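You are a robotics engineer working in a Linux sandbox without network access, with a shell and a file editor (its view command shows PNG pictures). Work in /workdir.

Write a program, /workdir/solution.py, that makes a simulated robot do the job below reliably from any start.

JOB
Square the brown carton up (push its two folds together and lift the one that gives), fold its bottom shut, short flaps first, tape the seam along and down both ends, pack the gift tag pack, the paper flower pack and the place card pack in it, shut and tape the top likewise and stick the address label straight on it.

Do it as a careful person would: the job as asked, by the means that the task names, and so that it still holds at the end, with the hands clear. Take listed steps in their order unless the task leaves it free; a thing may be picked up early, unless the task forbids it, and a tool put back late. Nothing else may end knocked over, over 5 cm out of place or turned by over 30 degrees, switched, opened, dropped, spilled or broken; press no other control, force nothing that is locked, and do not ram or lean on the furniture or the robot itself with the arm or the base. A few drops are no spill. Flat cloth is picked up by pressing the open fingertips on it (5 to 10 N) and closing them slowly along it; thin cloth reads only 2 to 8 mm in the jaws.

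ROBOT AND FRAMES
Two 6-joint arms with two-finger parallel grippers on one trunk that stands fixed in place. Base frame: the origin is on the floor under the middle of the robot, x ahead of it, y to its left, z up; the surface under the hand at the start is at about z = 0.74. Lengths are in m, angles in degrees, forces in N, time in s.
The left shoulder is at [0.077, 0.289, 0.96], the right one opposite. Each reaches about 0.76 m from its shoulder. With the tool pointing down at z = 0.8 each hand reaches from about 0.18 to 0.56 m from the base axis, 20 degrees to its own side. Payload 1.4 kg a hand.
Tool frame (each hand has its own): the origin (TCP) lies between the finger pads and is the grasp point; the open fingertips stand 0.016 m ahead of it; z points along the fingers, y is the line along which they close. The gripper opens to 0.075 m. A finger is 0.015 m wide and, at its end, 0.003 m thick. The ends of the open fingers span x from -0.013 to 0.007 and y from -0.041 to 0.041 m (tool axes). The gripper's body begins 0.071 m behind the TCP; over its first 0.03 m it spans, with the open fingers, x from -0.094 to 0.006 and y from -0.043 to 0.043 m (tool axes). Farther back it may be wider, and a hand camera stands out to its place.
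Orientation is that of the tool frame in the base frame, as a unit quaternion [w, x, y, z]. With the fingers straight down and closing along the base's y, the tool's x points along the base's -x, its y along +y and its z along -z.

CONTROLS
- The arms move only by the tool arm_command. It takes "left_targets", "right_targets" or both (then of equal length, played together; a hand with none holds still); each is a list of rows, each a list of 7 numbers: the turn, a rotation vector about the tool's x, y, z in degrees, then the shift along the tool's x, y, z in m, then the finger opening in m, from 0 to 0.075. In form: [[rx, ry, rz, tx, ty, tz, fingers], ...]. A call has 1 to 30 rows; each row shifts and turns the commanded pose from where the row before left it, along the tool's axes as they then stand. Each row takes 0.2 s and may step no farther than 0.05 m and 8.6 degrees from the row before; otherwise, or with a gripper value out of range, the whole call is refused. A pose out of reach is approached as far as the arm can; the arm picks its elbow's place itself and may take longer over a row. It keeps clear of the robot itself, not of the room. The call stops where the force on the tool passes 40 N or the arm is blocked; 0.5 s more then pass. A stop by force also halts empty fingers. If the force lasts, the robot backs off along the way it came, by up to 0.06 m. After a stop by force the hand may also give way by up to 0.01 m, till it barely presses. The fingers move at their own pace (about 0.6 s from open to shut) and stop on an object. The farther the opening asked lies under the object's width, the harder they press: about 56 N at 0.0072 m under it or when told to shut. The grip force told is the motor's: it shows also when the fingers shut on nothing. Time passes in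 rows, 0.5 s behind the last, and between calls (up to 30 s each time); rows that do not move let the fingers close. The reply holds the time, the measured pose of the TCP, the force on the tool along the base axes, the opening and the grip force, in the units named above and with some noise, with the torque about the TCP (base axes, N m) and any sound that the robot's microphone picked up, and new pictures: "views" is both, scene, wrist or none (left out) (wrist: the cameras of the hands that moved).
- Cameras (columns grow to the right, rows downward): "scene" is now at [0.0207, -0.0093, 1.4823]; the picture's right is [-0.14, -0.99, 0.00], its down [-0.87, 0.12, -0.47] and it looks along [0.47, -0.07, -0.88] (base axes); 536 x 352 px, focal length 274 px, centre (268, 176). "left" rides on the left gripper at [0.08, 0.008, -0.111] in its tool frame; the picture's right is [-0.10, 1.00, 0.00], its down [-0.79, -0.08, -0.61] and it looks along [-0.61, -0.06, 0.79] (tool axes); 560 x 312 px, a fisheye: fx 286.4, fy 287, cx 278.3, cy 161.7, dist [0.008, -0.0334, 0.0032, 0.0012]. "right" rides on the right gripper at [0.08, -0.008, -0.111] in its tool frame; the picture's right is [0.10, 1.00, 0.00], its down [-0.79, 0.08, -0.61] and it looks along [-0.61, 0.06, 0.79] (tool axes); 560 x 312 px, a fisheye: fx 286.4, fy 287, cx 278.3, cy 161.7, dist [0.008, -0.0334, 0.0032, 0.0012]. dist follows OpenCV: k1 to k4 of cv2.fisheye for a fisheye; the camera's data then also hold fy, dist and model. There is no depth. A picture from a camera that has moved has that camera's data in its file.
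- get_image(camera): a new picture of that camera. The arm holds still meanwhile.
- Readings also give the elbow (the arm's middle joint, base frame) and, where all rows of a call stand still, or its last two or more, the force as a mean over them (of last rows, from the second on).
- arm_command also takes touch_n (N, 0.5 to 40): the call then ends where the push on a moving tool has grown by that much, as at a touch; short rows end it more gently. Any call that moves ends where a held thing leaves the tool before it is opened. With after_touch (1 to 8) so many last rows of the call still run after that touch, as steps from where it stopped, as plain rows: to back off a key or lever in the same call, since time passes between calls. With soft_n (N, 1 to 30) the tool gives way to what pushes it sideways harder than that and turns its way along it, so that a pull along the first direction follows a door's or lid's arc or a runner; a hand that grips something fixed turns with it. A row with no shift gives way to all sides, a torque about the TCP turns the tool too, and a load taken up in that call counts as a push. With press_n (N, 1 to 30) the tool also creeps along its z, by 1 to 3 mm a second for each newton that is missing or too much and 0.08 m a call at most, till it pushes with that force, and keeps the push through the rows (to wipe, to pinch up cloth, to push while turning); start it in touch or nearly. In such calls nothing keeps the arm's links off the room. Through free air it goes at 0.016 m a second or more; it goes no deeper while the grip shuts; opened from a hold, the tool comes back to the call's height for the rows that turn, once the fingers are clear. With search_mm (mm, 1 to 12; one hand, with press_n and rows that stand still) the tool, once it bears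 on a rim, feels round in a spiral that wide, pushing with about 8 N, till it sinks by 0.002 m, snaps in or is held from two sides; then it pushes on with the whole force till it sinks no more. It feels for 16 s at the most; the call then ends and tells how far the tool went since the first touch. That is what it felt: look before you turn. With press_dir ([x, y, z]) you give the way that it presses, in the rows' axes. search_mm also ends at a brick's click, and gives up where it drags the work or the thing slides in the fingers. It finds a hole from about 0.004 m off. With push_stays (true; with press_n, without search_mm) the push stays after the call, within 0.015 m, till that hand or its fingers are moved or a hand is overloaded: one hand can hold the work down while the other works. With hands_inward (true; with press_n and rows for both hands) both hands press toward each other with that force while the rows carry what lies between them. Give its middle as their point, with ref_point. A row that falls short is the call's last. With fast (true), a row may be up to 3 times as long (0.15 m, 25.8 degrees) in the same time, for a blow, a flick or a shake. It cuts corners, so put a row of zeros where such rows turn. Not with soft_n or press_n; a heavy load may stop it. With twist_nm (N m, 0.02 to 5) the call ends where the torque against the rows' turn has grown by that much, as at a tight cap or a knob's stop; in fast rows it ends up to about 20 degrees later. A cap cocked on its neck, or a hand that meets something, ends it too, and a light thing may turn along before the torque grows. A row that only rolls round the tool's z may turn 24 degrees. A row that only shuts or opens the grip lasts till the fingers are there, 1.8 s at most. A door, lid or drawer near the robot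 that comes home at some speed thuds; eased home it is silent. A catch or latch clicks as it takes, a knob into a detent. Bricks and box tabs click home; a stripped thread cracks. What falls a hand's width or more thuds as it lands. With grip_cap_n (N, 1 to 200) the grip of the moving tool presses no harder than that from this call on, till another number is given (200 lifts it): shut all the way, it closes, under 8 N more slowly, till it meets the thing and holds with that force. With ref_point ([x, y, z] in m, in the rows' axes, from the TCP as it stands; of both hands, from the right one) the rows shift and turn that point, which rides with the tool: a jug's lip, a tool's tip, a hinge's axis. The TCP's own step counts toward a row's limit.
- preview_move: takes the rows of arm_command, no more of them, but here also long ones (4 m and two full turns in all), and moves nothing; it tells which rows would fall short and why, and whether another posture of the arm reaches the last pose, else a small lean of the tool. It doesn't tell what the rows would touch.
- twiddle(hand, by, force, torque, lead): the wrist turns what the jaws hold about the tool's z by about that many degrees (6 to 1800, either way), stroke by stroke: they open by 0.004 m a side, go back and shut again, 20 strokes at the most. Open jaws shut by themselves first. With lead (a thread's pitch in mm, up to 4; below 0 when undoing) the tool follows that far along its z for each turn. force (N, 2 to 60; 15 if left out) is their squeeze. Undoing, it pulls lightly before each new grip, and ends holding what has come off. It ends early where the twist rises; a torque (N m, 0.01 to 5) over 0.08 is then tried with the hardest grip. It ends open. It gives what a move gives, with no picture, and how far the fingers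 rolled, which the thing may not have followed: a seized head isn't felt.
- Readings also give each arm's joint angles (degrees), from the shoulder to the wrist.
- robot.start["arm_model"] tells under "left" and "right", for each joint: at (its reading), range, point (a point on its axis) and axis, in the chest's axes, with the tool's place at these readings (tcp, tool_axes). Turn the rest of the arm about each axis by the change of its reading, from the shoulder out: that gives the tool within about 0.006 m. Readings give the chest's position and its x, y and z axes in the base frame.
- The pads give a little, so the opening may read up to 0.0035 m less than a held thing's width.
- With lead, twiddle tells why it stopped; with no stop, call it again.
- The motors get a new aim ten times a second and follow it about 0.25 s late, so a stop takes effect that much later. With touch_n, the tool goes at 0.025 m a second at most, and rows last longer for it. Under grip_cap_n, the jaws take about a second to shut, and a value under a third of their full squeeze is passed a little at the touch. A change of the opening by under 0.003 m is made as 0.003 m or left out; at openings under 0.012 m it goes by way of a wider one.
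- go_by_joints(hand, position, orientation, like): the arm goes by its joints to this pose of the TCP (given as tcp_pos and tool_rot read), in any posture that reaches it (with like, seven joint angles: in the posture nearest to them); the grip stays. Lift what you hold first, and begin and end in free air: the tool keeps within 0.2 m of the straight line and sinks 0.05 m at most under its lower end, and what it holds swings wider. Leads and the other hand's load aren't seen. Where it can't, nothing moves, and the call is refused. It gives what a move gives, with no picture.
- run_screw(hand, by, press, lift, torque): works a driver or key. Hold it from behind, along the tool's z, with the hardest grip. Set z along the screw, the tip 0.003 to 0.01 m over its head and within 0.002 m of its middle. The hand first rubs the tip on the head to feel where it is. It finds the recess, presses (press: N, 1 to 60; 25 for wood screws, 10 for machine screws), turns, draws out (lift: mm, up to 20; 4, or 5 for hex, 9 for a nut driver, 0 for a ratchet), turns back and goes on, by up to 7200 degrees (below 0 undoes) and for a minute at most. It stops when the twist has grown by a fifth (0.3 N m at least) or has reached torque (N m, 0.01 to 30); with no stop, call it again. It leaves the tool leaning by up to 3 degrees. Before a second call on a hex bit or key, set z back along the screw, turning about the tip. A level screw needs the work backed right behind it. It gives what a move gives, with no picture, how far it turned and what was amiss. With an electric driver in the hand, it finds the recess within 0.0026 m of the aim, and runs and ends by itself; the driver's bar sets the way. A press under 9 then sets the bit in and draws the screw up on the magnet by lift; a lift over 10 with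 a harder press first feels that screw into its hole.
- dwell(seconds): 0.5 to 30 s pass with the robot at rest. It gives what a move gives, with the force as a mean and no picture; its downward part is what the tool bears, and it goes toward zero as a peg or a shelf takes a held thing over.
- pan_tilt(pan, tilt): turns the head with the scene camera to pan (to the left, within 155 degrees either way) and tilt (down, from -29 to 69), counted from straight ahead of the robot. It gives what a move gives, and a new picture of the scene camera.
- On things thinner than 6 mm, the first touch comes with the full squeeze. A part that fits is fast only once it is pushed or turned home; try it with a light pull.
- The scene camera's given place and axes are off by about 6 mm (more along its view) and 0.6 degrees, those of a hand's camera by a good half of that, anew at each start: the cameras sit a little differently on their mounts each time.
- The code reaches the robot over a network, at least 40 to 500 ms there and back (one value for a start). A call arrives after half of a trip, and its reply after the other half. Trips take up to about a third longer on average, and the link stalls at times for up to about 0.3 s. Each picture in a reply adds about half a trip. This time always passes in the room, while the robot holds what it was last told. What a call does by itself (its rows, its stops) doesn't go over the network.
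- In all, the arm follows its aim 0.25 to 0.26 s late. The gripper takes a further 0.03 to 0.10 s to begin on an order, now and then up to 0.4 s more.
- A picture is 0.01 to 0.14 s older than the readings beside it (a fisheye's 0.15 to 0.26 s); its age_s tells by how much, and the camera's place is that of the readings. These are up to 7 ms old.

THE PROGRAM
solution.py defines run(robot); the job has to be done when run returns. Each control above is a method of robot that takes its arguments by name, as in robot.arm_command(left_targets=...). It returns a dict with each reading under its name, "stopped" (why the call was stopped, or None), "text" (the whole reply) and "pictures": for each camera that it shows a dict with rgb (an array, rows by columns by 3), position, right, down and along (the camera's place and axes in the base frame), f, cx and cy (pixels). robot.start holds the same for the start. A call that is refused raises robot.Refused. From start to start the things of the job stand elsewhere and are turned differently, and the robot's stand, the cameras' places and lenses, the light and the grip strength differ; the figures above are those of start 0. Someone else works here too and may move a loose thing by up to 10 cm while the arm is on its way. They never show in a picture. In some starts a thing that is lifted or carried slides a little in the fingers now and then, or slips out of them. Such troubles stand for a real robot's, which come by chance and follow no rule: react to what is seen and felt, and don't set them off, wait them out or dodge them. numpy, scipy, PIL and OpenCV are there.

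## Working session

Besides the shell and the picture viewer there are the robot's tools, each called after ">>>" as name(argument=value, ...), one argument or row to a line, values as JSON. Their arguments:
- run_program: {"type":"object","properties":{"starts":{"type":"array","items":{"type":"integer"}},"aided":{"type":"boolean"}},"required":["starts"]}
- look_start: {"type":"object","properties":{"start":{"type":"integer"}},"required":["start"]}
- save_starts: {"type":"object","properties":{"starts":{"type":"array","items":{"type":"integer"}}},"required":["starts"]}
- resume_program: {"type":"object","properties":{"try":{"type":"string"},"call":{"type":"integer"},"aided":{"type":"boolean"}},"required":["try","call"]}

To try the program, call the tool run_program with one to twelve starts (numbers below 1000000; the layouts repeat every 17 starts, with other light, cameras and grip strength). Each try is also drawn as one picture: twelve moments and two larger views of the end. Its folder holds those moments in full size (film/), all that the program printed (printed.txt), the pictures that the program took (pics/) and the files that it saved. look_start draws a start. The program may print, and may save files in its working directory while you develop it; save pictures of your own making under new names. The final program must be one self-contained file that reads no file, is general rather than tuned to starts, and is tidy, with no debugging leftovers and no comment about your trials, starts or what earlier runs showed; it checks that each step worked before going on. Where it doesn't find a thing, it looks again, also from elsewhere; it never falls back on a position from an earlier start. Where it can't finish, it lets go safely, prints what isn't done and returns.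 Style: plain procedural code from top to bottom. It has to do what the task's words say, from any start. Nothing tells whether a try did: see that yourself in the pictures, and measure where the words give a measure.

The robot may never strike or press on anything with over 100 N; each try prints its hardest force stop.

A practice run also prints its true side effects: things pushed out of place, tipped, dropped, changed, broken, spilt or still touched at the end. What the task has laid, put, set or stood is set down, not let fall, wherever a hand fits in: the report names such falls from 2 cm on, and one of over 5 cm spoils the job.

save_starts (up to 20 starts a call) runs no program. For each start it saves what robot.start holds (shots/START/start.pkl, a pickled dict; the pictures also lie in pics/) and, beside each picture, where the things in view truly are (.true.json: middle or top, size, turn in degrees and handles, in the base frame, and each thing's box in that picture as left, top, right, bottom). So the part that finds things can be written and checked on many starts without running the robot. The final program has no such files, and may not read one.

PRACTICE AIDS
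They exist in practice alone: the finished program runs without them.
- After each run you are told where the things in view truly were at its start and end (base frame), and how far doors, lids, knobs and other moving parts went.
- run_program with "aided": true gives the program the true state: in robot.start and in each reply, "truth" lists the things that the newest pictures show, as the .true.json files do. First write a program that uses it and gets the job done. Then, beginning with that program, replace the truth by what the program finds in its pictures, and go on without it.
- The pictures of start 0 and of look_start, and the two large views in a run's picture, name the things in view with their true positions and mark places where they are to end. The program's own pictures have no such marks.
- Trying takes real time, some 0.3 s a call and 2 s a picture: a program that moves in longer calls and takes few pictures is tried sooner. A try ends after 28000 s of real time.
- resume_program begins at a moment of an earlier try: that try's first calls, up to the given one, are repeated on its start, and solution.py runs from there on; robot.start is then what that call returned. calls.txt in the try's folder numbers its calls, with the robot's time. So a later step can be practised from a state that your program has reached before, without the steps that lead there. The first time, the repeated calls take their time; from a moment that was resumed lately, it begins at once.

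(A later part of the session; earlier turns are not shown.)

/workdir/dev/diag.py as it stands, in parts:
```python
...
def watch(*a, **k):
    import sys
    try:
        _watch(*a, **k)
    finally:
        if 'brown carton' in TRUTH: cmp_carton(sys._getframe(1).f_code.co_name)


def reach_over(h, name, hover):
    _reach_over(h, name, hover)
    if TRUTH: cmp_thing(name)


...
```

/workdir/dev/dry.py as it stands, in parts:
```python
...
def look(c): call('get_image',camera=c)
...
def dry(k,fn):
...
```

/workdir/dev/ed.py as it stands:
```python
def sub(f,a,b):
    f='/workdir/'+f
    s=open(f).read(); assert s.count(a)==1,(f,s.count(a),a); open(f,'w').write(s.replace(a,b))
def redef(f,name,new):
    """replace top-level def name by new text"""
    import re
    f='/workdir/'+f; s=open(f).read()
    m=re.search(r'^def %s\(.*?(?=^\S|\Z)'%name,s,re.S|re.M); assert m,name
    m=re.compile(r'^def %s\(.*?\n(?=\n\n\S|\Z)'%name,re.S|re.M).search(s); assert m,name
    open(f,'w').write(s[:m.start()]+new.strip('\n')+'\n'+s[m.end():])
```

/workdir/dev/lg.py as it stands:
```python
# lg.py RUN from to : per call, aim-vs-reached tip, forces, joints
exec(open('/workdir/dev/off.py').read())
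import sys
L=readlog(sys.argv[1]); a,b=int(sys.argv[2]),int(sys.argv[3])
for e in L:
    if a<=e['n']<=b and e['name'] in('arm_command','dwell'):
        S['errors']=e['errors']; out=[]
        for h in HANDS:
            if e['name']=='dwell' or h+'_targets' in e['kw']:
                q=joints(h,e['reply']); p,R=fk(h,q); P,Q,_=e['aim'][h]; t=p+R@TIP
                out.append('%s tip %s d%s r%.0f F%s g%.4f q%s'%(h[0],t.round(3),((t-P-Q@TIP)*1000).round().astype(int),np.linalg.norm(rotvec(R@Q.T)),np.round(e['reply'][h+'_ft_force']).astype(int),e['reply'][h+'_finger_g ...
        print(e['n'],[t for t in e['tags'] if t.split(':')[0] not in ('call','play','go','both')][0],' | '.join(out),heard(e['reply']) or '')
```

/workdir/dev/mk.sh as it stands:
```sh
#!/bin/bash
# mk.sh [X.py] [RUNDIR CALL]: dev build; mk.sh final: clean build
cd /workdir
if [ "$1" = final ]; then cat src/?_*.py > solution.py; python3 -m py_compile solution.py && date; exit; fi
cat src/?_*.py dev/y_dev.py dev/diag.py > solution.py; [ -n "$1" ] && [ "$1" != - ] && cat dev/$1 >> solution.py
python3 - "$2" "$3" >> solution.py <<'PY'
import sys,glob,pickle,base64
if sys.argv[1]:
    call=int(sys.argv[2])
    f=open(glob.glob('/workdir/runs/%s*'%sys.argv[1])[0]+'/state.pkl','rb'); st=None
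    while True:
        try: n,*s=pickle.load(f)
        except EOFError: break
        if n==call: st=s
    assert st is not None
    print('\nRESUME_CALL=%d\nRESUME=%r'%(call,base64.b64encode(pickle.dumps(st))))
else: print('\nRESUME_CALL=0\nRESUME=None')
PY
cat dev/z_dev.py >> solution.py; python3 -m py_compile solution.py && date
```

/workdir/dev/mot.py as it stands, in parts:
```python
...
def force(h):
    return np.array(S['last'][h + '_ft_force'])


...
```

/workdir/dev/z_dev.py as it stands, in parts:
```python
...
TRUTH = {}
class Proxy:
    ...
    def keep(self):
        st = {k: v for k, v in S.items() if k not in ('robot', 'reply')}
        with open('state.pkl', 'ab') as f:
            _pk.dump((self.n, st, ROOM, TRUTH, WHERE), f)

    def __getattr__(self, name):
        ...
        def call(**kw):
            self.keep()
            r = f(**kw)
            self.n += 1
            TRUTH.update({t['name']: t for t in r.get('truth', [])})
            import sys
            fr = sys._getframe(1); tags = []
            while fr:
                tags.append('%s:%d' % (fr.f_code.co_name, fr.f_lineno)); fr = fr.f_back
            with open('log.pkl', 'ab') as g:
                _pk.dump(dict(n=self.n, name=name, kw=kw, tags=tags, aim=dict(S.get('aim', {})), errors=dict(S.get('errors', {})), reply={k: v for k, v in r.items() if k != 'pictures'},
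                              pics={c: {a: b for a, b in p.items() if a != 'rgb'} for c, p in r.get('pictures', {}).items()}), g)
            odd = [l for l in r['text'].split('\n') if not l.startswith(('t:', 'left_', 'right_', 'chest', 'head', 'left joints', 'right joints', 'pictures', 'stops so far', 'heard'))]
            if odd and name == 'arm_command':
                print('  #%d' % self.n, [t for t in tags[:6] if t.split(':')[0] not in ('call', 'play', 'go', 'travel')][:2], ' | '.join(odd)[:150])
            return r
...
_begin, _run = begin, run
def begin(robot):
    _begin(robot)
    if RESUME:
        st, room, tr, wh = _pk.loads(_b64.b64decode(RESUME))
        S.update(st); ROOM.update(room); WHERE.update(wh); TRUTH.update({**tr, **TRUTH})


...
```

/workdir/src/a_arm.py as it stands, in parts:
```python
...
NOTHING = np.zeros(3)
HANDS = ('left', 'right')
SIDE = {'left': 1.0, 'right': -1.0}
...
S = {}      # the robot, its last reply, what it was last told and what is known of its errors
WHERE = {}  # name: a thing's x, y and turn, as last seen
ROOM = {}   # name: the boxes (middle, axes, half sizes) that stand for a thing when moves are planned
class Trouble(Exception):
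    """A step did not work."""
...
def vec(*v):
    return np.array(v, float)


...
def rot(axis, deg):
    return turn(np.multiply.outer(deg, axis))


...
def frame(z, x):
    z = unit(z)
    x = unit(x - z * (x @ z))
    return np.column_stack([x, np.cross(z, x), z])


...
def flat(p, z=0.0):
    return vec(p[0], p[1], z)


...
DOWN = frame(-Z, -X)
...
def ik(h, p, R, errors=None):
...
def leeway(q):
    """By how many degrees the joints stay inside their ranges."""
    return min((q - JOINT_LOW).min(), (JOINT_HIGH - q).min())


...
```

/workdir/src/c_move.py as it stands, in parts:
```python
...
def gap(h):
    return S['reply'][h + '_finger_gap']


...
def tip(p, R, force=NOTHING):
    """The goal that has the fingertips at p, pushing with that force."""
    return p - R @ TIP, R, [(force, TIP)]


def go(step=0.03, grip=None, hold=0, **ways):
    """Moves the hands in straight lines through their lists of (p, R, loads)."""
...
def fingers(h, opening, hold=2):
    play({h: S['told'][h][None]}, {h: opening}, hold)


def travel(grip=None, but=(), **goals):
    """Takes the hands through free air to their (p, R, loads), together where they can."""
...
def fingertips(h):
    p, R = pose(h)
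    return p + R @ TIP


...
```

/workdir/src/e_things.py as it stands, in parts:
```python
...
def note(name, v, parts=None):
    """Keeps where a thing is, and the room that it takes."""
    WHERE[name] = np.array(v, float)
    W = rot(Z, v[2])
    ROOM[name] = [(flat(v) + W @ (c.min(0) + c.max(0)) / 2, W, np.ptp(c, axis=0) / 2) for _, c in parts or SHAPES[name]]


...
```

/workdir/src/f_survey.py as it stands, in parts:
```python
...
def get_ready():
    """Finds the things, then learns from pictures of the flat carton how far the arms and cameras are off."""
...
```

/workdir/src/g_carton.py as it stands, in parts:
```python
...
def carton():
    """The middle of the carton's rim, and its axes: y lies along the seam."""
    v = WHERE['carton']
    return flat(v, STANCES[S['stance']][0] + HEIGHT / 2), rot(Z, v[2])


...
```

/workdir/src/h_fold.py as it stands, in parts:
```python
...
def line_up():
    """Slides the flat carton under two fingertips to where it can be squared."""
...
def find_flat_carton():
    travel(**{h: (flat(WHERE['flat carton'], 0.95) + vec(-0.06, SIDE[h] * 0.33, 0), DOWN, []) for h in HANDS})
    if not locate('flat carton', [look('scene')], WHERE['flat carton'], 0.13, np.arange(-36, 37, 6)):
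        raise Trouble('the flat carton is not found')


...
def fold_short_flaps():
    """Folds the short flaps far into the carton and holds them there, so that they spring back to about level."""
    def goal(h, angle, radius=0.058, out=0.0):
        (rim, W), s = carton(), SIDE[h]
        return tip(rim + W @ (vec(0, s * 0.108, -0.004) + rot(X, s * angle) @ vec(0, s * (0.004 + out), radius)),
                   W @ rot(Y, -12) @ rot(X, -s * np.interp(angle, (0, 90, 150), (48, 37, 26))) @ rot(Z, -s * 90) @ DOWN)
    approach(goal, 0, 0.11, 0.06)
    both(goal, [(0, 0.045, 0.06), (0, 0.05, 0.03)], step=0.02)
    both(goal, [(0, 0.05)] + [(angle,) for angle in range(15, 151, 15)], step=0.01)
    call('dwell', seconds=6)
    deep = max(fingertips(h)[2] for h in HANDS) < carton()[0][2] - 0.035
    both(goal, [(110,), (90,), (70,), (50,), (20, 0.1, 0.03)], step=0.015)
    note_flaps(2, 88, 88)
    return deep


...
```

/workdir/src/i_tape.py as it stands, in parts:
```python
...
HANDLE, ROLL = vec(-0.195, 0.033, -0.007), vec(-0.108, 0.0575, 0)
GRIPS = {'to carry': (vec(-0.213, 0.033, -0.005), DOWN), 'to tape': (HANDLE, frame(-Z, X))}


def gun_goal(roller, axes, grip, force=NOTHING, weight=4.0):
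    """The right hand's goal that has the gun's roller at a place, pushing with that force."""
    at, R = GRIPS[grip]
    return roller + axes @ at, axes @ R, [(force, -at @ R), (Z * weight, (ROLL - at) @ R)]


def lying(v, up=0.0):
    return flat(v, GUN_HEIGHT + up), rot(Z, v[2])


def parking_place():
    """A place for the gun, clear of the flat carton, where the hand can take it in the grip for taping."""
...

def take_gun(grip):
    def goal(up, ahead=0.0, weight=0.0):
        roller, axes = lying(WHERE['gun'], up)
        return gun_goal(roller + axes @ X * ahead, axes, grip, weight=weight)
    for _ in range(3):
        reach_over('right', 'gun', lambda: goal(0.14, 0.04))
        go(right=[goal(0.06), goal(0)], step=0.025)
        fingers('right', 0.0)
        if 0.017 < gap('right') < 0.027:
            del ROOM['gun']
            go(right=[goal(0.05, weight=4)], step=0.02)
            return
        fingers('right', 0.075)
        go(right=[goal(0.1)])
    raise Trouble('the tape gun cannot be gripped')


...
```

View /workdir/pics/a.png

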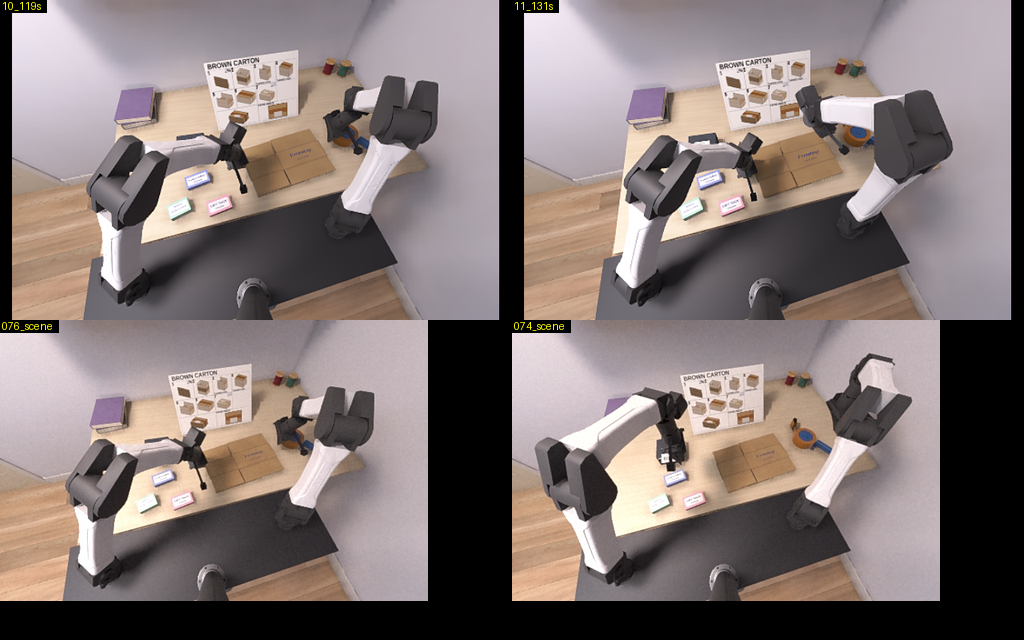

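```bash
cd /workdir
python3 - <<'EOF'
exec(open('dev/ed.py').read())
sub('dev/z_dev.py','''        _run(p)
    finally:
        p.keep()''','''        _run(p)
    except Exception as e:
        import traceback
        print('EXC', repr(e)[:130], [(f.name, f.lineno) for f in traceback.extract_tb(e.__traceback__)][1:6])
    p.keep()
    if TRUTH and not globals().get('KEEP_HEAD'):
        robot.pan_tilt(pan=150, tilt=-20)''')
sub('dev/z_dev.py',"""            if odd and name == 'arm_command':""","""            if odd and name == 'arm_command' and not r['stopped']:""")
redef('src/i_tape.py','gun_goal','''
def gun_goal(roller, axes, force=None, weight=4.0):
    """The right hand's goal that has the gun's roller at a place, pushing with that force."""
    at, R = S['gun grip']
    return roller + axes @ at, axes @ R, [(f, (point - at) @ R) for f, point in ((force, NOTHING), (Z * weight, ROLL)) if np.any(f)]
''')
sub('src/i_tape.py',"GRIPS = {'to carry': (vec(-0.213, 0.033, -0.005), DOWN), 'to tape': (HANDLE, frame(-Z, X))}\n","TAPING_GRIP = (HANDLE, frame(-Z, X))\n")
redef('src/i_tape.py','take_gun','''
def carrying_grip(places):
    """The most upright grip on the handle with which the hand reaches the gun at these places."""
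    grips = [(vec(-0.215, 0.033, -0.005), rot(Y, -lean) @ DOWN) for lean in (0, 10, 20, 30, 38)]
    return max(grips, key=lambda grip: min(3, *(leeway(ik('right', o + G @ grip[0], G @ grip[1])) for o, G in (lying(v, 0.04) for v in places))))


def take_gun(carry_to=None):
    """Takes the gun in the grip for taping, or in one to carry it to a place."""
    def goal(up, weight=0.0):
        S['gun grip'] = TAPING_GRIP if carry_to is None else carrying_grip([WHERE['gun'], carry_to])
        return gun_goal(*lying(WHERE['gun'], up), weight=weight)
    for _ in range(3):
        reach_over('right', 'gun', lambda: goal(0.13))
        go(right=[goal(0.05), goal(0)], step=0.025, grip=0.06)
        fingers('right', 0.0)
        if 0.017 < gap('right') < 0.027:
            del ROOM['gun']
            go(right=[goal(0.04, weight=4)], step=0.02)
            return
        fingers('right', 0.06)
        go(right=[goal(0.1)])
    raise Trouble('the tape gun cannot be gripped')
''')
redef('src/i_tape.py','lay_gun','''
def lay_gun(v):
    go(right=[gun_goal(*lying(v, 0.04))], step=0.035)
    go(right=[gun_goal(*lying(v, 0.008)), gun_goal(*lying(v), weight=0)], step=0.014)
    fingers('right', 0.06)
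    go(right=[gun_goal(*lying(v, 0.09), weight=0)])
    note('gun', v)
''')
sub('src/h_fold.py','''    def goal(h, angle, radius=0.058, out=0.0):
        (rim, W), s = carton(), SIDE[h]
''','''    def goal(h, angle, radius=0.058, out=0.0, force=0.0):
        (rim, W), s = carton(), SIDE[h]
''')
sub('src/h_fold.py','''(48, 37, 26))) @ rot(Z, -s * 90) @ DOWN)''','''(48, 37, 26))) @ rot(Z, -s * 90) @ DOWN,
                   W @ rot(X, s * angle) @ Y * -s * force)''')
sub('src/h_fold.py',"[(angle,) for angle in range(15, 151, 15)]","[(angle, 0.058, 0, 3.5) for angle in range(15, 151, 15)]")
EOF
cat > dev/r2.py <<'EOF'


def run(robot):
    begin(robot)
    get_ready()
    park = parking_place()
    take_gun(park)
    lay_gun(park)
    line_up()
    def at(y, z):
        v = WHERE['flat carton']
        return flat(v, z) + rot(Z, v[2]) @ Y * (0.185 + y)

    def hand(y, z, lean, fy=0, fz=0):
        W = rot(Z, WHERE['flat carton'][2])
        return tip(at(y, z), W @ rot(X, lean) @ rot(Y, -20) @ DOWN, W @ vec(0, fy, fz))
    def rep(tag):
        look('scene'); T = TRUTH
        l, r = fingertips('left'), fingertips('right')
        print(tag, 'wall', T['brown carton left wall']['now'], 'tilt', T['brown carton']['tilt'], 'd %.0f zl %.0f zr %.0f' % (np.linalg.norm(l - r) * 1000, l[2] * 1000 - 740, r[2] * 1000 - 740), 'F', *[round(S['reply'][h + '_ft_force'][1]) for h in HANDS])
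        return T['brown carton left wall']['now']
    for ll, lr in ((-20, 3), (-20, 20), (-35, 30)):
        print('leans', ll, lr)
        travel(grip=0.0, left=hand(0.010, 0.8, ll), right=hand(-0.383, 0.8, lr))
        go(left=[hand(0.01, 0.75, ll), hand(0.01, 0.74, ll, 0, -4)], right=[hand(-0.383, 0.75, lr), hand(-0.383, 0.74, lr, 0, -4)], step=0.015)
        for F in (8, 22, 27, 32):
            go(left=[hand(0.004 - F * 0.0003, 0.74, ll, -F, -3)], right=[hand(-0.374 + F * 0.0003, 0.74, lr, F, -2)], step=0.01)
            if rep(F) > 12: break
        else:
            for up in (0.01, 0.02, 0.035):
                go(right=[hand(-0.374 + F * 0.0003, 0.74 + up, lr, F, 0)], step=0.008)
                if rep(up) > 12: break
        go(left=[hand(0.006, 0.742, ll)], right=[hand(-0.38, 0.742, lr)], step=0.01)
        go(left=[hand(0.012, 0.8, ll)], right=[hand(-0.385, 0.8, lr)], step=0.02)
        if rep('off') > 5: break
        find_flat_carton()
EOF
dev/mk.sh r2.py
```

```text
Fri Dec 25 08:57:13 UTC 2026
```

>>> run_program(
  starts=[0,3,9,10],
  aided=true,
)

```text
start 0: the program ran to its end; ended at 97 s after 59 calls; force stops 1, the hardest at 41 N; side effects: order carton is still touched; order carton back is still touched; picture: runs/066_start0/film.png
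truly, at the start (base frame, m): brown carton middle [0.417, -0.15, 0.742], turned -90.0 degrees; gift tag pack middle [0.37, 0.026, 0.752], turned 28.0 degrees; brown carton inside top [0.377, -0.15, 0.818], turned -90.0 degrees; paper flower pack middle [0.328, 0.137, 0.757], turned -158.0 degrees; place card pack middle [0.443, 0.137, 0.755], turned -147.0 degrees; address label middle [0.544, 0.1, 0.815], turned -90.0 degrees; brown carton front bottom flap middle [0.333, -0.15, 0.742], turned to 0.0 degrees (shut 90.0, open 0.0); brown carton left bottom flap middle [0.337, -0.115, 0.748], turned to 0.0 degrees (shut 90.0, open 0.0); brown carton back bottom flap middle [0.333, -0.3, 0.751], turned to 0.0 degrees (shut 90.0, open 0.0); brown carton left wall middle [0.417, -0.115, 0.748], turned to 2.0 degrees (shut 90.0, open 0.0); brown carton back wall middle [0.417, -0.3, 0.751], turned to 178.0 degrees (shut 90.0, open 0.0); brown carton front top flap middle [0.501, -0.15, 0.742], turned to 0.0 degrees (shut 90.0, open 0.0); brown carton left top flap middle [0.497, -0.115, 0.748], turned to 0.0 degrees (shut 90.0, open 0.0); brown carton back top flap middle [0.501, -0.3, 0.751], turned to 0.0 degrees (shut 90.0, open 0.0); label feeder middle [0.577, 0.1, 0.777], turned -90.0 degrees; blue tape gun middle [0.457, -0.515, 0.769], turned 0.0 degrees
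truly, at the end (base frame, m): brown carton middle [0.418, -0.153, 0.742], turned -89.0 degrees; gift tag pack middle [0.37, 0.026, 0.752], turned 28.0 degrees; brown carton inside top [0.378, -0.154, 0.819], turned -89.0 degrees; paper flower pack middle [0.328, 0.137, 0.757], turned -158.0 degrees; place card pack middle [0.443, 0.137, 0.755], turned -147.0 degrees; address label middle [0.544, 0.1, 0.815], turned -90.0 degrees; brown carton right wall middle [0.42, -0.338, 0.744], turned to 2.0 degrees (shut 90.0, open 0.0); brown carton left wall middle [0.418, -0.118, 0.748], turned to 2.0 degrees (shut 90.0, open 0.0); brown carton right bottom flap middle [0.34, -0.339, 0.744], turned to -0.0 degrees (shut 90.0, open 0.0); brown carton left bottom flap middle [0.338, -0.119, 0.748], turned to 0.0 degrees (shut 90.0, open 0.0); brown carton back wall middle [0.42, -0.303, 0.751], turned to 178.0 degrees (shut 90.0, open 0.0); brown carton left top flap middle [0.498, -0.117, 0.748], turned to 0.0 degrees (shut 90.0, open 0.0); blue tape gun middle [0.414, -0.563, 0.769], turned 35.0 degrees; brown carton back bottom flap middle [0.336, -0.304, 0.751], turned to 0.0 degrees (shut 90.0, open 0.0); brown carton front bottom flap middle [0.334, -0.154, 0.742], turned to 0.0 degrees (shut 90.0, open 0.0); brown carton back top flap middle [0.504, -0.302, 0.751], turned to 0.0 degrees (shut 90.0, open 0.0)
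truly, parts that move: brown carton front bottom flap turns from 90 (shut) to 0 (open) degrees: 0 at the start, 0 to 0 on the way, 0 at the end; brown carton left bottom flap turns from 90 (shut) to 0 (open) degrees: 0 at the start, 0 to 0 on the way, 0 at the end; brown carton back bottom flap turns from 90 (shut) to 0 (open) degrees: 0 at the start, 0 to 0 on the way, 0 at the end; brown carton left wall turns from 90 (shut) to 0 (open) degrees: 2 at the start, 2 to 2.1 on the way, 2 at the end; brown carton back wall turns from 90 (shut) to 0 (open) degrees: 178 at the start, 177.9 to 178 on the way, 178 at the end; brown carton front top flap turns from 90 (shut) to 0 (open) degrees: 0 at the start, 0 to 0 on the way, 0 at the end; brown carton left top flap turns from 90 (shut) to 0 (open) degrees: 0 at the start, 0 to 0 on the way, 0 at the end; brown carton back top flap turns from 90 (shut) to 0 (open) degrees: 0 at the start, 0 to 0 on the way, 0 at the end
#44 gun err [ 4 -1] -0.1 (0.67, np.float64(0.31)) [ 0.602 -0.566 -0.065]
leans -20 3
8 wall 2.0 tilt 0 d 369 zl 2 zr -1 F 11 -10
22 wall 2.1 tilt 0 d 358 zl 3 zr -1 F 33 -27
EXC Trouble('stopped in row 2 (left hand): the force on the tool passed its limit at 41 N (the readings are from after the stop); the  [('run', 1217), ('go', 337), ('play', 282)]

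start 3: the program ran to its end; ended at 141 s after 79 calls; force stops 0; side effects: none; picture: runs/066_start3/film.png
truly, at the start (base frame, m): brown carton middle [0.323, -0.203, 0.742], turned -59.0 degrees; gift tag pack middle [0.259, 0.058, 0.752], turned -83.0 degrees; brown carton inside top [0.289, -0.223, 0.818], turned -59.0 degrees; paper flower pack middle [0.283, 0.206, 0.757], turned 104.0 degrees; place card pack middle [0.387, 0.127, 0.755], turned -81.0 degrees; address label middle [0.498, 0.131, 0.815], turned -94.0 degrees; brown carton left wall middle [0.305, -0.173, 0.748], turned to 2.0 degrees (shut 90.0, open 0.0); brown carton left bottom flap middle [0.236, -0.213, 0.748], turned to 0.0 degrees (shut 90.0, open 0.0); brown carton front bottom flap middle [0.251, -0.246, 0.742], turned to 0.0 degrees (shut 90.0, open 0.0); brown carton left top flap middle [0.374, -0.132, 0.748], turned to 0.0 degrees (shut 90.0, open 0.0); brown carton back wall middle [0.399, -0.332, 0.751], turned to 178.0 degrees (shut 90.0, open 0.0); brown carton front top flap middle [0.395, -0.16, 0.742], turned to 0.0 degrees (shut 90.0, open 0.0); brown carton back bottom flap middle [0.327, -0.375, 0.751], turned to 0.0 degrees (shut 90.0, open 0.0); brown carton back top flap middle [0.471, -0.289, 0.751], turned to 0.0 degrees (shut 90.0, open 0.0); label feeder middle [0.531, 0.129, 0.777], turned -94.0 degrees; blue tape gun middle [0.49, -0.538, 0.769], turned 11.0 degrees
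truly, at the end (base frame, m): brown carton middle [0.391, -0.193, 0.742], turned -86.0 degrees; gift tag pack middle [0.259, 0.058, 0.752], turned -83.0 degrees; brown carton inside top [0.351, -0.196, 0.818], turned -86.0 degrees; paper flower pack middle [0.283, 0.206, 0.757], turned 104.0 degrees; place card pack middle [0.387, 0.127, 0.755], turned -81.0 degrees; blue tape gun middle [0.416, -0.628, 0.769], turned 23.0 degrees; label feeder middle [0.531, 0.129, 0.777], turned -94.0 degrees; brown carton left wall middle [0.388, -0.158, 0.748], turned to 2.0 degrees (shut 90.0, open 0.0); brown carton left bottom flap middle [0.308, -0.164, 0.748], turned to 0.0 degrees (shut 90.0, open 0.0); brown carton left top flap middle [0.468, -0.152, 0.748], turned to 0.0 degrees (shut 90.0, open 0.0); brown carton front bottom flap middle [0.307, -0.199, 0.742], turned to 0.1 degrees (shut 90.0, open 0.0); brown carton front top flap middle [0.474, -0.187, 0.742], turned to 0.0 degrees (shut 90.0, open 0.0); brown carton right bottom flap middle [0.324, -0.383, 0.744], turned to -0.1 degrees (shut 90.0, open 0.0); brown carton right wall middle [0.403, -0.378, 0.744], turned to 2.0 degrees (shut 90.0, open 0.0); brown carton back bottom flap middle [0.317, -0.348, 0.751], turned to 0.1 degrees (shut 90.0, open 0.0); brown carton back wall middle [0.401, -0.343, 0.751], turned to 178.0 degrees (shut 90.0, open 0.0)
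truly, parts that move: brown carton left wall turns from 90 (shut) to 0 (open) degrees: 2 at the start, 2 to 2 on the way, 2 at the end; brown carton left bottom flap turns from 90 (shut) to 0 (open) degrees: 0 at the start, 0 to 0 on the way, 0 at the end; brown carton front bottom flap turns from 90 (shut) to 0 (open) degrees: 0 at the start, 0 to 0.1 on the way, 0.1 at the end; brown carton left top flap turns from 90 (shut) to 0 (open) degrees: 0 at the start, 0 to 0 on the way, 0 at the end; brown carton back wall turns from 90 (shut) to 0 (open) degrees: 178 at the start, 178 to 178 on the way, 178 at the end; brown carton front top flap turns from 90 (shut) to 0 (open) degrees: 0 at the start, 0 to 0.1 on the way, 0 at the end; brown carton back bottom flap turns from 90 (shut) to 0 (open) degrees: 0 at the start, 0 to 0.1 on the way, 0.1 at the end; brown carton back top flap turns from 90 (shut) to 0 (open) degrees: 0 at the start, 0 to 0.1 on the way, 0.1 at the end
#44 gun err [ 5 -3] -1.0 (0.67, np.float64(0.31)) [ 0.643 -0.563 10.039]
#58 flat c err [2 1] -0.1 (0.9, np.float64(0.95)) [ 0.393 -0.269  4.901]
leans -20 3
8 wall 2.0 tilt 0 d 366 zl 4 zr 0 F 4 -11
22 wall 2.0 tilt 0 d 353 zl 5 zr -1 F 28 -29
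27 wall 2.0 tilt 0 d 350 zl 6 zr -1 F 36 -35
32 wall 2.0 tilt 0 d 366 zl 3 zr 0 F 5 -8
0.01 wall 2.0 tilt 1 d 366 zl 3 zr 8 F 8 -10
0.02 wall 2.0 tilt 3 d 366 zl 3 zr 18 F 8 -12
0.035 wall 2.0 tilt 5 d 365 zl 2 zr 31 F 10 -12
off wall 2.0 tilt 0 d 568 zl 39 zr 105 F 0 1
  #78 ['find_flat_carton:944', 'find_flat_carton:1183'] left hand out of reach, approached as far as the arm can: row 4 (row 4: joint 4 at its end (1 is at the shoulder); short by 0.042 m and 6.0 degrees)
EXC Trouble('a move is out of reach') [('run', 1226), ('find_flat_carton', 1183), ('find_flat_carton', 944), ('travel', 366), ('play', 282)]

start 9: the program ran to its end; ended at 114 s after 68 calls; force stops 1, the hardest at 40 N; side effects: order carton is still touched; order carton back is still touched; picture: runs/066_start9/film.png
truly, at the start (base frame, m): brown carton middle [0.499, -0.193, 0.742], turned -118.0 degrees; gift tag pack middle [0.366, -0.004, 0.752], turned -171.0 degrees; brown carton inside top [0.464, -0.175, 0.818], turned -118.0 degrees; paper flower pack middle [0.404, 0.136, 0.757], turned -117.0 degrees; place card pack middle [0.512, 0.03, 0.755], turned -94.0 degrees; address label middle [0.621, 0.046, 0.815], turned -59.0 degrees; brown carton back bottom flap middle [0.355, -0.287, 0.751], turned to 0.0 degrees (shut 90.0, open 0.0); brown carton front bottom flap middle [0.425, -0.154, 0.742], turned to 0.0 degrees (shut 90.0, open 0.0); brown carton right bottom flap middle [0.342, -0.32, 0.744], turned to -0.0 degrees (shut 90.0, open 0.0); brown carton left bottom flap middle [0.445, -0.125, 0.748], turned to 0.0 degrees (shut 90.0, open 0.0); brown carton back wall middle [0.429, -0.326, 0.751], turned to 178.0 degrees (shut 90.0, open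 0.0); brown carton left wall middle [0.515, -0.162, 0.748], turned to 2.0 degrees (shut 90.0, open 0.0); brown carton back top flap middle [0.503, -0.365, 0.751], turned to 0.0 degrees (shut 90.0, open 0.0); brown carton front top flap middle [0.573, -0.232, 0.742], turned to 0.0 degrees (shut 90.0, open 0.0); brown carton left top flap middle [0.586, -0.199, 0.748], turned to 0.0 degrees (shut 90.0, open 0.0)
truly, at the end (base frame, m): brown carton middle [0.453, -0.186, 0.742], turned -93.0 degrees; gift tag pack middle [0.366, -0.004, 0.752], turned -171.0 degrees; brown carton inside top [0.413, -0.184, 0.819], turned -93.0 degrees; paper flower pack middle [0.404, 0.136, 0.757], turned -117.0 degrees; place card pack middle [0.512, 0.03, 0.755], turned -94.0 degrees; address label middle [0.621, 0.046, 0.815], turned -59.0 degrees; brown carton right wall middle [0.442, -0.371, 0.744], turned to 2.0 degrees (shut 90.0, open 0.0); brown carton left wall middle [0.455, -0.151, 0.748], turned to 2.0 degrees (shut 90.0, open 0.0); brown carton right bottom flap middle [0.363, -0.366, 0.744], turned to -0.0 degrees (shut 90.0, open 0.0); brown carton left bottom flap middle [0.375, -0.146, 0.748], turned to 0.0 degrees (shut 90.0, open 0.0); brown carton back wall middle [0.444, -0.336, 0.751], turned to 178.0 degrees (shut 90.0, open 0.0); brown carton left top flap middle [0.535, -0.156, 0.748], turned to 0.0 degrees (shut 90.0, open 0.0); brown carton back bottom flap middle [0.361, -0.331, 0.751], turned to 0.0 degrees (shut 90.0, open 0.0); brown carton front bottom flap middle [0.369, -0.181, 0.742], turned to 0.1 degrees (shut 90.0, open 0.0); brown carton back top flap middle [0.528, -0.341, 0.751], turned to 0.0 degrees (shut 90.0, open 0.0); brown carton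 front top flap middle [0.537, -0.191, 0.742], turned to 0.1 degrees (shut 90.0, open 0.0)
truly, parts that move: brown carton back bottom flap turns from 90 (shut) to 0 (open) degrees: 0 at the start, 0 to 0 on the way, 0 at the end; brown carton front bottom flap turns from 90 (shut) to 0 (open) degrees: 0 at the start, 0 to 0.1 on the way, 0.1 at the end; brown carton right bottom flap turns from 90 (shut) to 0 (open) degrees: -0 at the start, -0 to -0 on the way, -0 at the end; brown carton left bottom flap turns from 90 (shut) to 0 (open) degrees: 0 at the start, 0 to 0 on the way, 0 at the end; brown carton back wall turns from 90 (shut) to 0 (open) degrees: 178 at the start, 178 to 178 on the way, 178 at the end; brown carton left wall turns from 90 (shut) to 0 (open) degrees: 2 at the start, 2 to 2 on the way, 2 at the end; brown carton back top flap turns from 90 (shut) to 0 (open) degrees: 0 at the start, 0 to 0 on the way, 0 at the end; brown carton front top flap turns from 90 (shut) to 0 (open) degrees: 0 at the start, 0 to 0.1 on the way, 0.1 at the end
#44 gun err [7 1] -0.6 (0.69, np.float64(0.32)) [ 0.712 -0.588 19.373]
#58 flat c err [5 1] -0.1 (0.89, np.float64(0.83)) [ 0.451 -0.258 -3.138]
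leans -20 3
8 wall 2.0 tilt 0 d 369 zl 3 zr 1 F 11 -12
22 wall 2.0 tilt 0 d 357 zl 4 zr 1 F 27 -25
27 wall 2.0 tilt 0 d 353 zl 6 zr 1 F 23 -31
EXC Trouble('stopped in row 2 (left hand): the force on the tool passed its limit at 40 N (the readings are from after the stop); the  [('run', 1217), ('go', 337), ('play', 282)]

start 10: the program ran to its end; ended at 102 s after 66 calls; force stops 0; side effects: order carton is still touched; order carton back is still touched; order carton left is still touched; picture: runs/066_start10/film.png
truly, at the start (base frame, m): brown carton middle [0.458, -0.274, 0.742], turned -79.0 degrees; gift tag pack middle [0.345, -0.056, 0.752], turned -29.0 degrees; brown carton inside top [0.419, -0.282, 0.818], turned -79.0 degrees; paper flower pack middle [0.305, 0.096, 0.757], turned 27.0 degrees; place card pack middle [0.433, 0.087, 0.755], turned -105.0 degrees; address label middle [0.572, 0.095, 0.815], turned -84.0 degrees; brown carton left bottom flap middle [0.373, -0.255, 0.748], turned to 0.0 degrees (shut 90.0, open 0.0); brown carton front bottom flap middle [0.375, -0.29, 0.742], turned to 0.0 degrees (shut 90.0, open 0.0); brown carton left wall middle [0.451, -0.24, 0.748], turned to 2.0 degrees (shut 90.0, open 0.0); brown carton back bottom flap middle [0.404, -0.437, 0.751], turned to 0.0 degrees (shut 90.0, open 0.0); brown carton back wall middle [0.486, -0.421, 0.751], turned to 178.0 degrees (shut 90.0, open 0.0); brown carton left top flap middle [0.529, -0.224, 0.748], turned to 0.0 degrees (shut 90.0, open 0.0); brown carton front top flap middle [0.54, -0.258, 0.742], turned to 0.0 degrees (shut 90.0, open 0.0); brown carton back top flap middle [0.569, -0.405, 0.751], turned to 0.0 degrees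 (shut 90.0, open 0.0)
truly, at the end (base frame, m): brown carton middle [0.447, -0.273, 0.742], turned -85.0 degrees; gift tag pack middle [0.345, -0.056, 0.752], turned -29.0 degrees; brown carton inside top [0.408, -0.277, 0.818], turned -85.0 degrees; paper flower pack middle [0.305, 0.096, 0.757], turned 27.0 degrees; place card pack middle [0.433, 0.087, 0.755], turned -105.0 degrees; address label middle [0.572, 0.095, 0.815], turned -84.0 degrees; brown carton right wall middle [0.464, -0.458, 0.744], turned to 2.0 degrees (shut 90.0, open 0.0); brown carton left wall middle [0.444, -0.238, 0.748], turned to 2.0 degrees (shut 90.0, open 0.0); brown carton left bottom flap middle [0.364, -0.246, 0.748], turned to 0.0 degrees (shut 90.0, open 0.0); brown carton right bottom flap middle [0.384, -0.465, 0.744], turned to 0.0 degrees (shut 90.0, open 0.0); brown carton back wall middle [0.46, -0.423, 0.751], turned to 178.0 degrees (shut 90.0, open 0.0); brown carton left top flap middle [0.523, -0.231, 0.748], turned to 0.0 degrees (shut 90.0, open 0.0); blue tape gun middle [0.414, -0.68, 0.769], turned 25.0 degrees; brown carton back bottom flap middle [0.377, -0.43, 0.751], turned to 0.0 degrees (shut 90.0, open 0.0); brown carton front bottom flap middle [0.363, -0.281, 0.742], turned to 0.1 degrees (shut 90.0, open 0.0); brown carton back top flap middle [0.544, -0.415, 0.751], turned to 0.0 degrees (shut 90.0, open 0.0)
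truly, parts that move: brown carton left bottom flap turns from 90 (shut) to 0 (open) degrees: 0 at the start, 0 to 0 on the way, 0 at the end; brown carton front bottom flap turns from 90 (shut) to 0 (open) degrees: 0 at the start, 0 to 0.1 on the way, 0.1 at the end; brown carton left wall turns from 90 (shut) to 0 (open) degrees: 2 at the start, 2 to 2.1 on the way, 2 at the end; brown carton back bottom flap turns from 90 (shut) to 0 (open) degrees: 0 at the start, 0 to 0 on the way, 0 at the end; brown carton back wall turns from 90 (shut) to 0 (open) degrees: 178 at the start, 177.9 to 178 on the way, 178 at the end; brown carton left top flap turns from 90 (shut) to 0 (open) degrees: 0 at the start, 0 to 0 on the way, 0 at the end; brown carton front top flap turns from 90 (shut) to 0 (open) degrees: 0 at the start, 0 to 0 on the way, 0 at the end; brown carton back top flap turns from 90 (shut) to 0 (open) degrees: 0 at the start, 0 to 0 on the way, 0 at the end
#44 gun err [4 2] -0.0 (0.69, np.float64(0.38)) [ 0.704 -0.602 14.992]
#58 flat c err [-2  2] -0.1 (0.85, np.float64(0.92)) [ 0.451 -0.346  5.94 ]
leans -20 3
8 wall 2.0 tilt 0 d 367 zl 1 zr -1 F 15 -11
22 wall 2.0 tilt 0 d 354 zl 5 zr -3 F 17 -23
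EXC Trouble('stopped in row 2 (left hand): the arm was blocked; the commanded pose is now the measured one') [('run', 1217), ('go', 337), ('play', 282)]
```

```bash
cd /workdir; python3 - <<'EOF'
exec(open('dev/ed.py').read())
sub('dev/z_dev.py','''    if TRUTH and not globals().get('KEEP_HEAD'):
        robot.pan_tilt(pan=150, tilt=-20)''','')
EOF
for r in 009 010 011 012 013 014 015; do echo == $r; grep -o "C left wall [0-9.]*" runs/${r}_*/printed.txt | awk '{printf "%s ",$4}'; echo; done; cat dev/e6.py | head -50; grep -v "^     T" runs/015_start0/printed.txt | cut -c1-210 | head -24
```

```text
== 009
2 2 3 3 
== 010
2 2 2 2 2 
== 011
2 2 2 2 2 
== 012

== 013
60.3 
== 014
29.4 
== 015

def wall_angle():
    r = shot('scene')
    a = [t['now'] if 'back' not in t['name'] else 180 - t['now'] for t in r['truth'] if t['name'].endswith('wall')]
    c = [(t['centre'], t['yaw'], t['tilt']) for t in r['truth'] if t['name'] == 'brown carton']
    print('   wall', a, c)
    return a[0] if a else -1


def run(robot):
    init(robot)
    P = rot(Y, -20) @ DOWN
    RL = rot(X, -20) @ P
    RR = rot(X, 3) @ P
    x = 0.417
    go(left=(tipat([x, -0.036, 0.80], RL), RL, 0.0), right=(tipat([x, -0.420, 0.82], RR), RR, 0.0))
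    go(left=(tipat([x, -0.034, 0.75], RL), RL, 0.0), right=(tipat([x, -0.420, 0.75], RR), RR, 0.0), step=0.02)
    go(left=push('left', [x, -0.034, 0.745], RL, [0, -2, -6]), right=push('right', [x, -0.418, 0.742], RR, [0, 0, -2]), step=0.01)
    go(right=push('right', [x, -0.405, 0.742], RR, [0, 6, -1]), step=0.01)
    f = 22
    go(left=push('left', [x, -0.034, 0.745], RL, [0, -f * 0.8, -7]), right=push('right', [x, -0.398, 0.742], RR, [0, f, -1]), step=0.012, turn=4)
    wall_angle()
    for th, f, tl in ((8, 22, 20), (16, 14, 20), (30, 8, 20), (45, 4, 25), (60, 3, 30), (75, 2, 36), (90, 2, 40)):
        a = math.radians(th)
        tip = [x, -0.250 - 0.15 * math.cos(a), 0.738 + 0.15 * math.sin(a)]
        go(left=push('left', [x, -0.034, 0.745], rot(X, -tl) @ P, [0, -f * 0.8, -7]), right=push('right', tip, rot(X, 3 + th * 0.3) @ P, [0, f, -f * 0.4 * math.sin(a)]), step=0.012, turn=4)
        wall_angle()
    R = rot(X, 30) @ P
    go(right=(tipat([x, -0.30, 0.90], R), R), hold=3)
    wall_angle()
    robot.dwell(seconds=3)
    wall_angle()
    truth()
#1 t2  l [ 0.411 -0.031  0.813] e [-1.  0. -1.] [ 0.  0. -0.] F [-2.7, 2.5, 0.9] g 0.0 43.0
#1 t2  r [ 0.41  -0.422  0.833] e [-2. -1. -2.] [-0. -0.  0.] F [-3.3, 2.2, 1.2] g 0.0 43.0
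#2 t4  l [ 0.412 -0.028  0.764] e [ 0.  1. -0.] [0. 0. 0.] F [-0.1, -0.9, 1.0] g 0.0 43.0
#2 t4  r [ 0.411 -0.421  0.766] e [-0. -1.  1.] [-0. -0.  0.] F [-0.7, 0.1, 1.7] g 0.0 43.3
#3 t5  l [ 0.409 -0.029  0.76 ] e [ 5. -3.  7.] [-1. -1.  0.] F [-1.8, 4.5, 11.8] g 0.0 43.2
#3 t5  r [ 0.41 -0.42  0.76] e [ 1. -1.  4.] [-0. -0.  0.] F [-1.0, -0.7, 11.2] g 0.0 42.5
#4 t7  l [ 0.409 -0.034  0.763] e [ -6.  50. -26.] [13.  2.  3.] F [-4.1, 21.8, 10.5] g 0.0 42.8
#4 t7  r [ 0.407 -0.396  0.759] e [ 20. -71.  -6.] [-20.  -4.   0.] F [-2.0, -27.7, 10.3] g 0.0 42.8
#5 t12  l [ 0.408 -0.022  0.758] e [ 6. -8. 14.] [-3. -1. -1.] F [-2.3, 10.1, 18.4] g 0.0 43.0
#5 t12  r [ 0.415 -0.248  0.904] e [ -1. -16.  14.] [-6.  0.  1.] F [-3.6, -3.9, 9.6] g 0.0 43.1
#6 pic scene
   wall [86.4] [([0.421, -0.137, 0.743], -89.0, 1)]
#7 t13  r [ 0.414 -0.22   0.902] e [ -3. -19.  19.] [-7.  1.  2.] F [-2.7, -2.1, 13.6] g 0.0 43.1
#8 pic scene
   wall [97.0] [([0.421, -0.137, 0.743], -89.0, 1)]
#9 t16  l [0.362 0.13  0.91 ] e [ 0.  1. -1.] [0. 0. 0.] F [3.0, -0.9, 1.2] g 0.0 43.0
#10 pic scene
   wall [96.1] [([0.421, -0.137, 0.742], -89.0, 0)]
#11 t17  r [ 0.412 -0.183  0.888] e [-3. -8.  8.] [-3.  1.  1.] F [-2.1, -1.1, 5.0] g 0.0 43.1
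#12 pic scene
   wall [113.2] [([0.421, -0.134, 0.742], -89.0, 0)]
#13 t19  r [ 0.412 -0.14   0.854] e [-4. -8.  4.] [-2.  1.  1.] F [-0.8, -2.7, 1.5] g 0.0 42.6
#14 pic scene
   wall [133.7] [([0.421, -0.135, 0.743], -89.0, 1)]
```

```bash
cd /workdir; ls; ls src dev; wc -l src/*; cat dev/mk.sh
```

```text
__pycache__
dev
pics
runs
shots
solution.py
src
start0
dev:
b.sh
c1.py
c2.py
c3.py
cam.py
diag.py
dq.py
dry.py
dv.py
e1.py
e2.py
e3.py
e4.py
e5.py
e6.py
e7.py
ed.py
f1.py
f2.py
f3.py
f4.py
geo.py
job.py
kin.py
l1.py
lay.pkl
lay.py
lg.py
lib0.py
mk.sh
mont.py
mot.py
off.py
p1.py
p2.py
p3.py
p4.py
p5.py
proxy.py
q1.py
q2.py
q3.py
q4.py
r1.py
r2.py
s1.py
s2.py
s3.py
s4.py
s5.py
sph.py
sv.py
t1.py
t2.py
t3.py
t4.py
t5.py
v.py
y_dev.py
z_dev.py

src:
a_arm.py
b_plan.py
c_move.py
d_see.py
e_things.py
f_survey.py
g_carton.py
h_fold.py
i_tape.py
  146 src/a_arm.py
   90 src/b_plan.py
  149 src/c_move.py
  227 src/d_see.py
   56 src/e_things.py
  145 src/f_survey.py
   99 src/g_carton.py
  166 src/h_fold.py
   60 src/i_tape.py
 1138 total
#!/bin/bash
# mk.sh [X.py] [RUNDIR CALL]: dev build; mk.sh final: clean build
cd /workdir
if [ "$1" = final ]; then cat src/?_*.py > solution.py; python3 -m py_compile solution.py && date; exit; fi
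cat src/?_*.py dev/y_dev.py dev/diag.py > solution.py; [ -n "$1" ] && [ "$1" != - ] && cat dev/$1 >> solution.py
python3 - "$2" "$3" >> solution.py <<'PY'
import sys,glob,pickle,base64
if sys.argv[1]:
    call=int(sys.argv[2])
    f=open(glob.glob('/workdir/runs/%s*'%sys.argv[1])[0]+'/state.pkl','rb'); st=None
    while True:
        try: n,*s=pickle.load(f)
        except EOFError: break
        if n==call: st=s
    assert st is not None
    print('\nRESUME_CALL=%d\nRESUME=%r'%(call,base64.b64encode(pickle.dumps(st))))
else: print('\nRESUME_CALL=0\nRESUME=None')
PY
cat dev/z_dev.py >> solution.py; python3 -m py_compile solution.py && date
```

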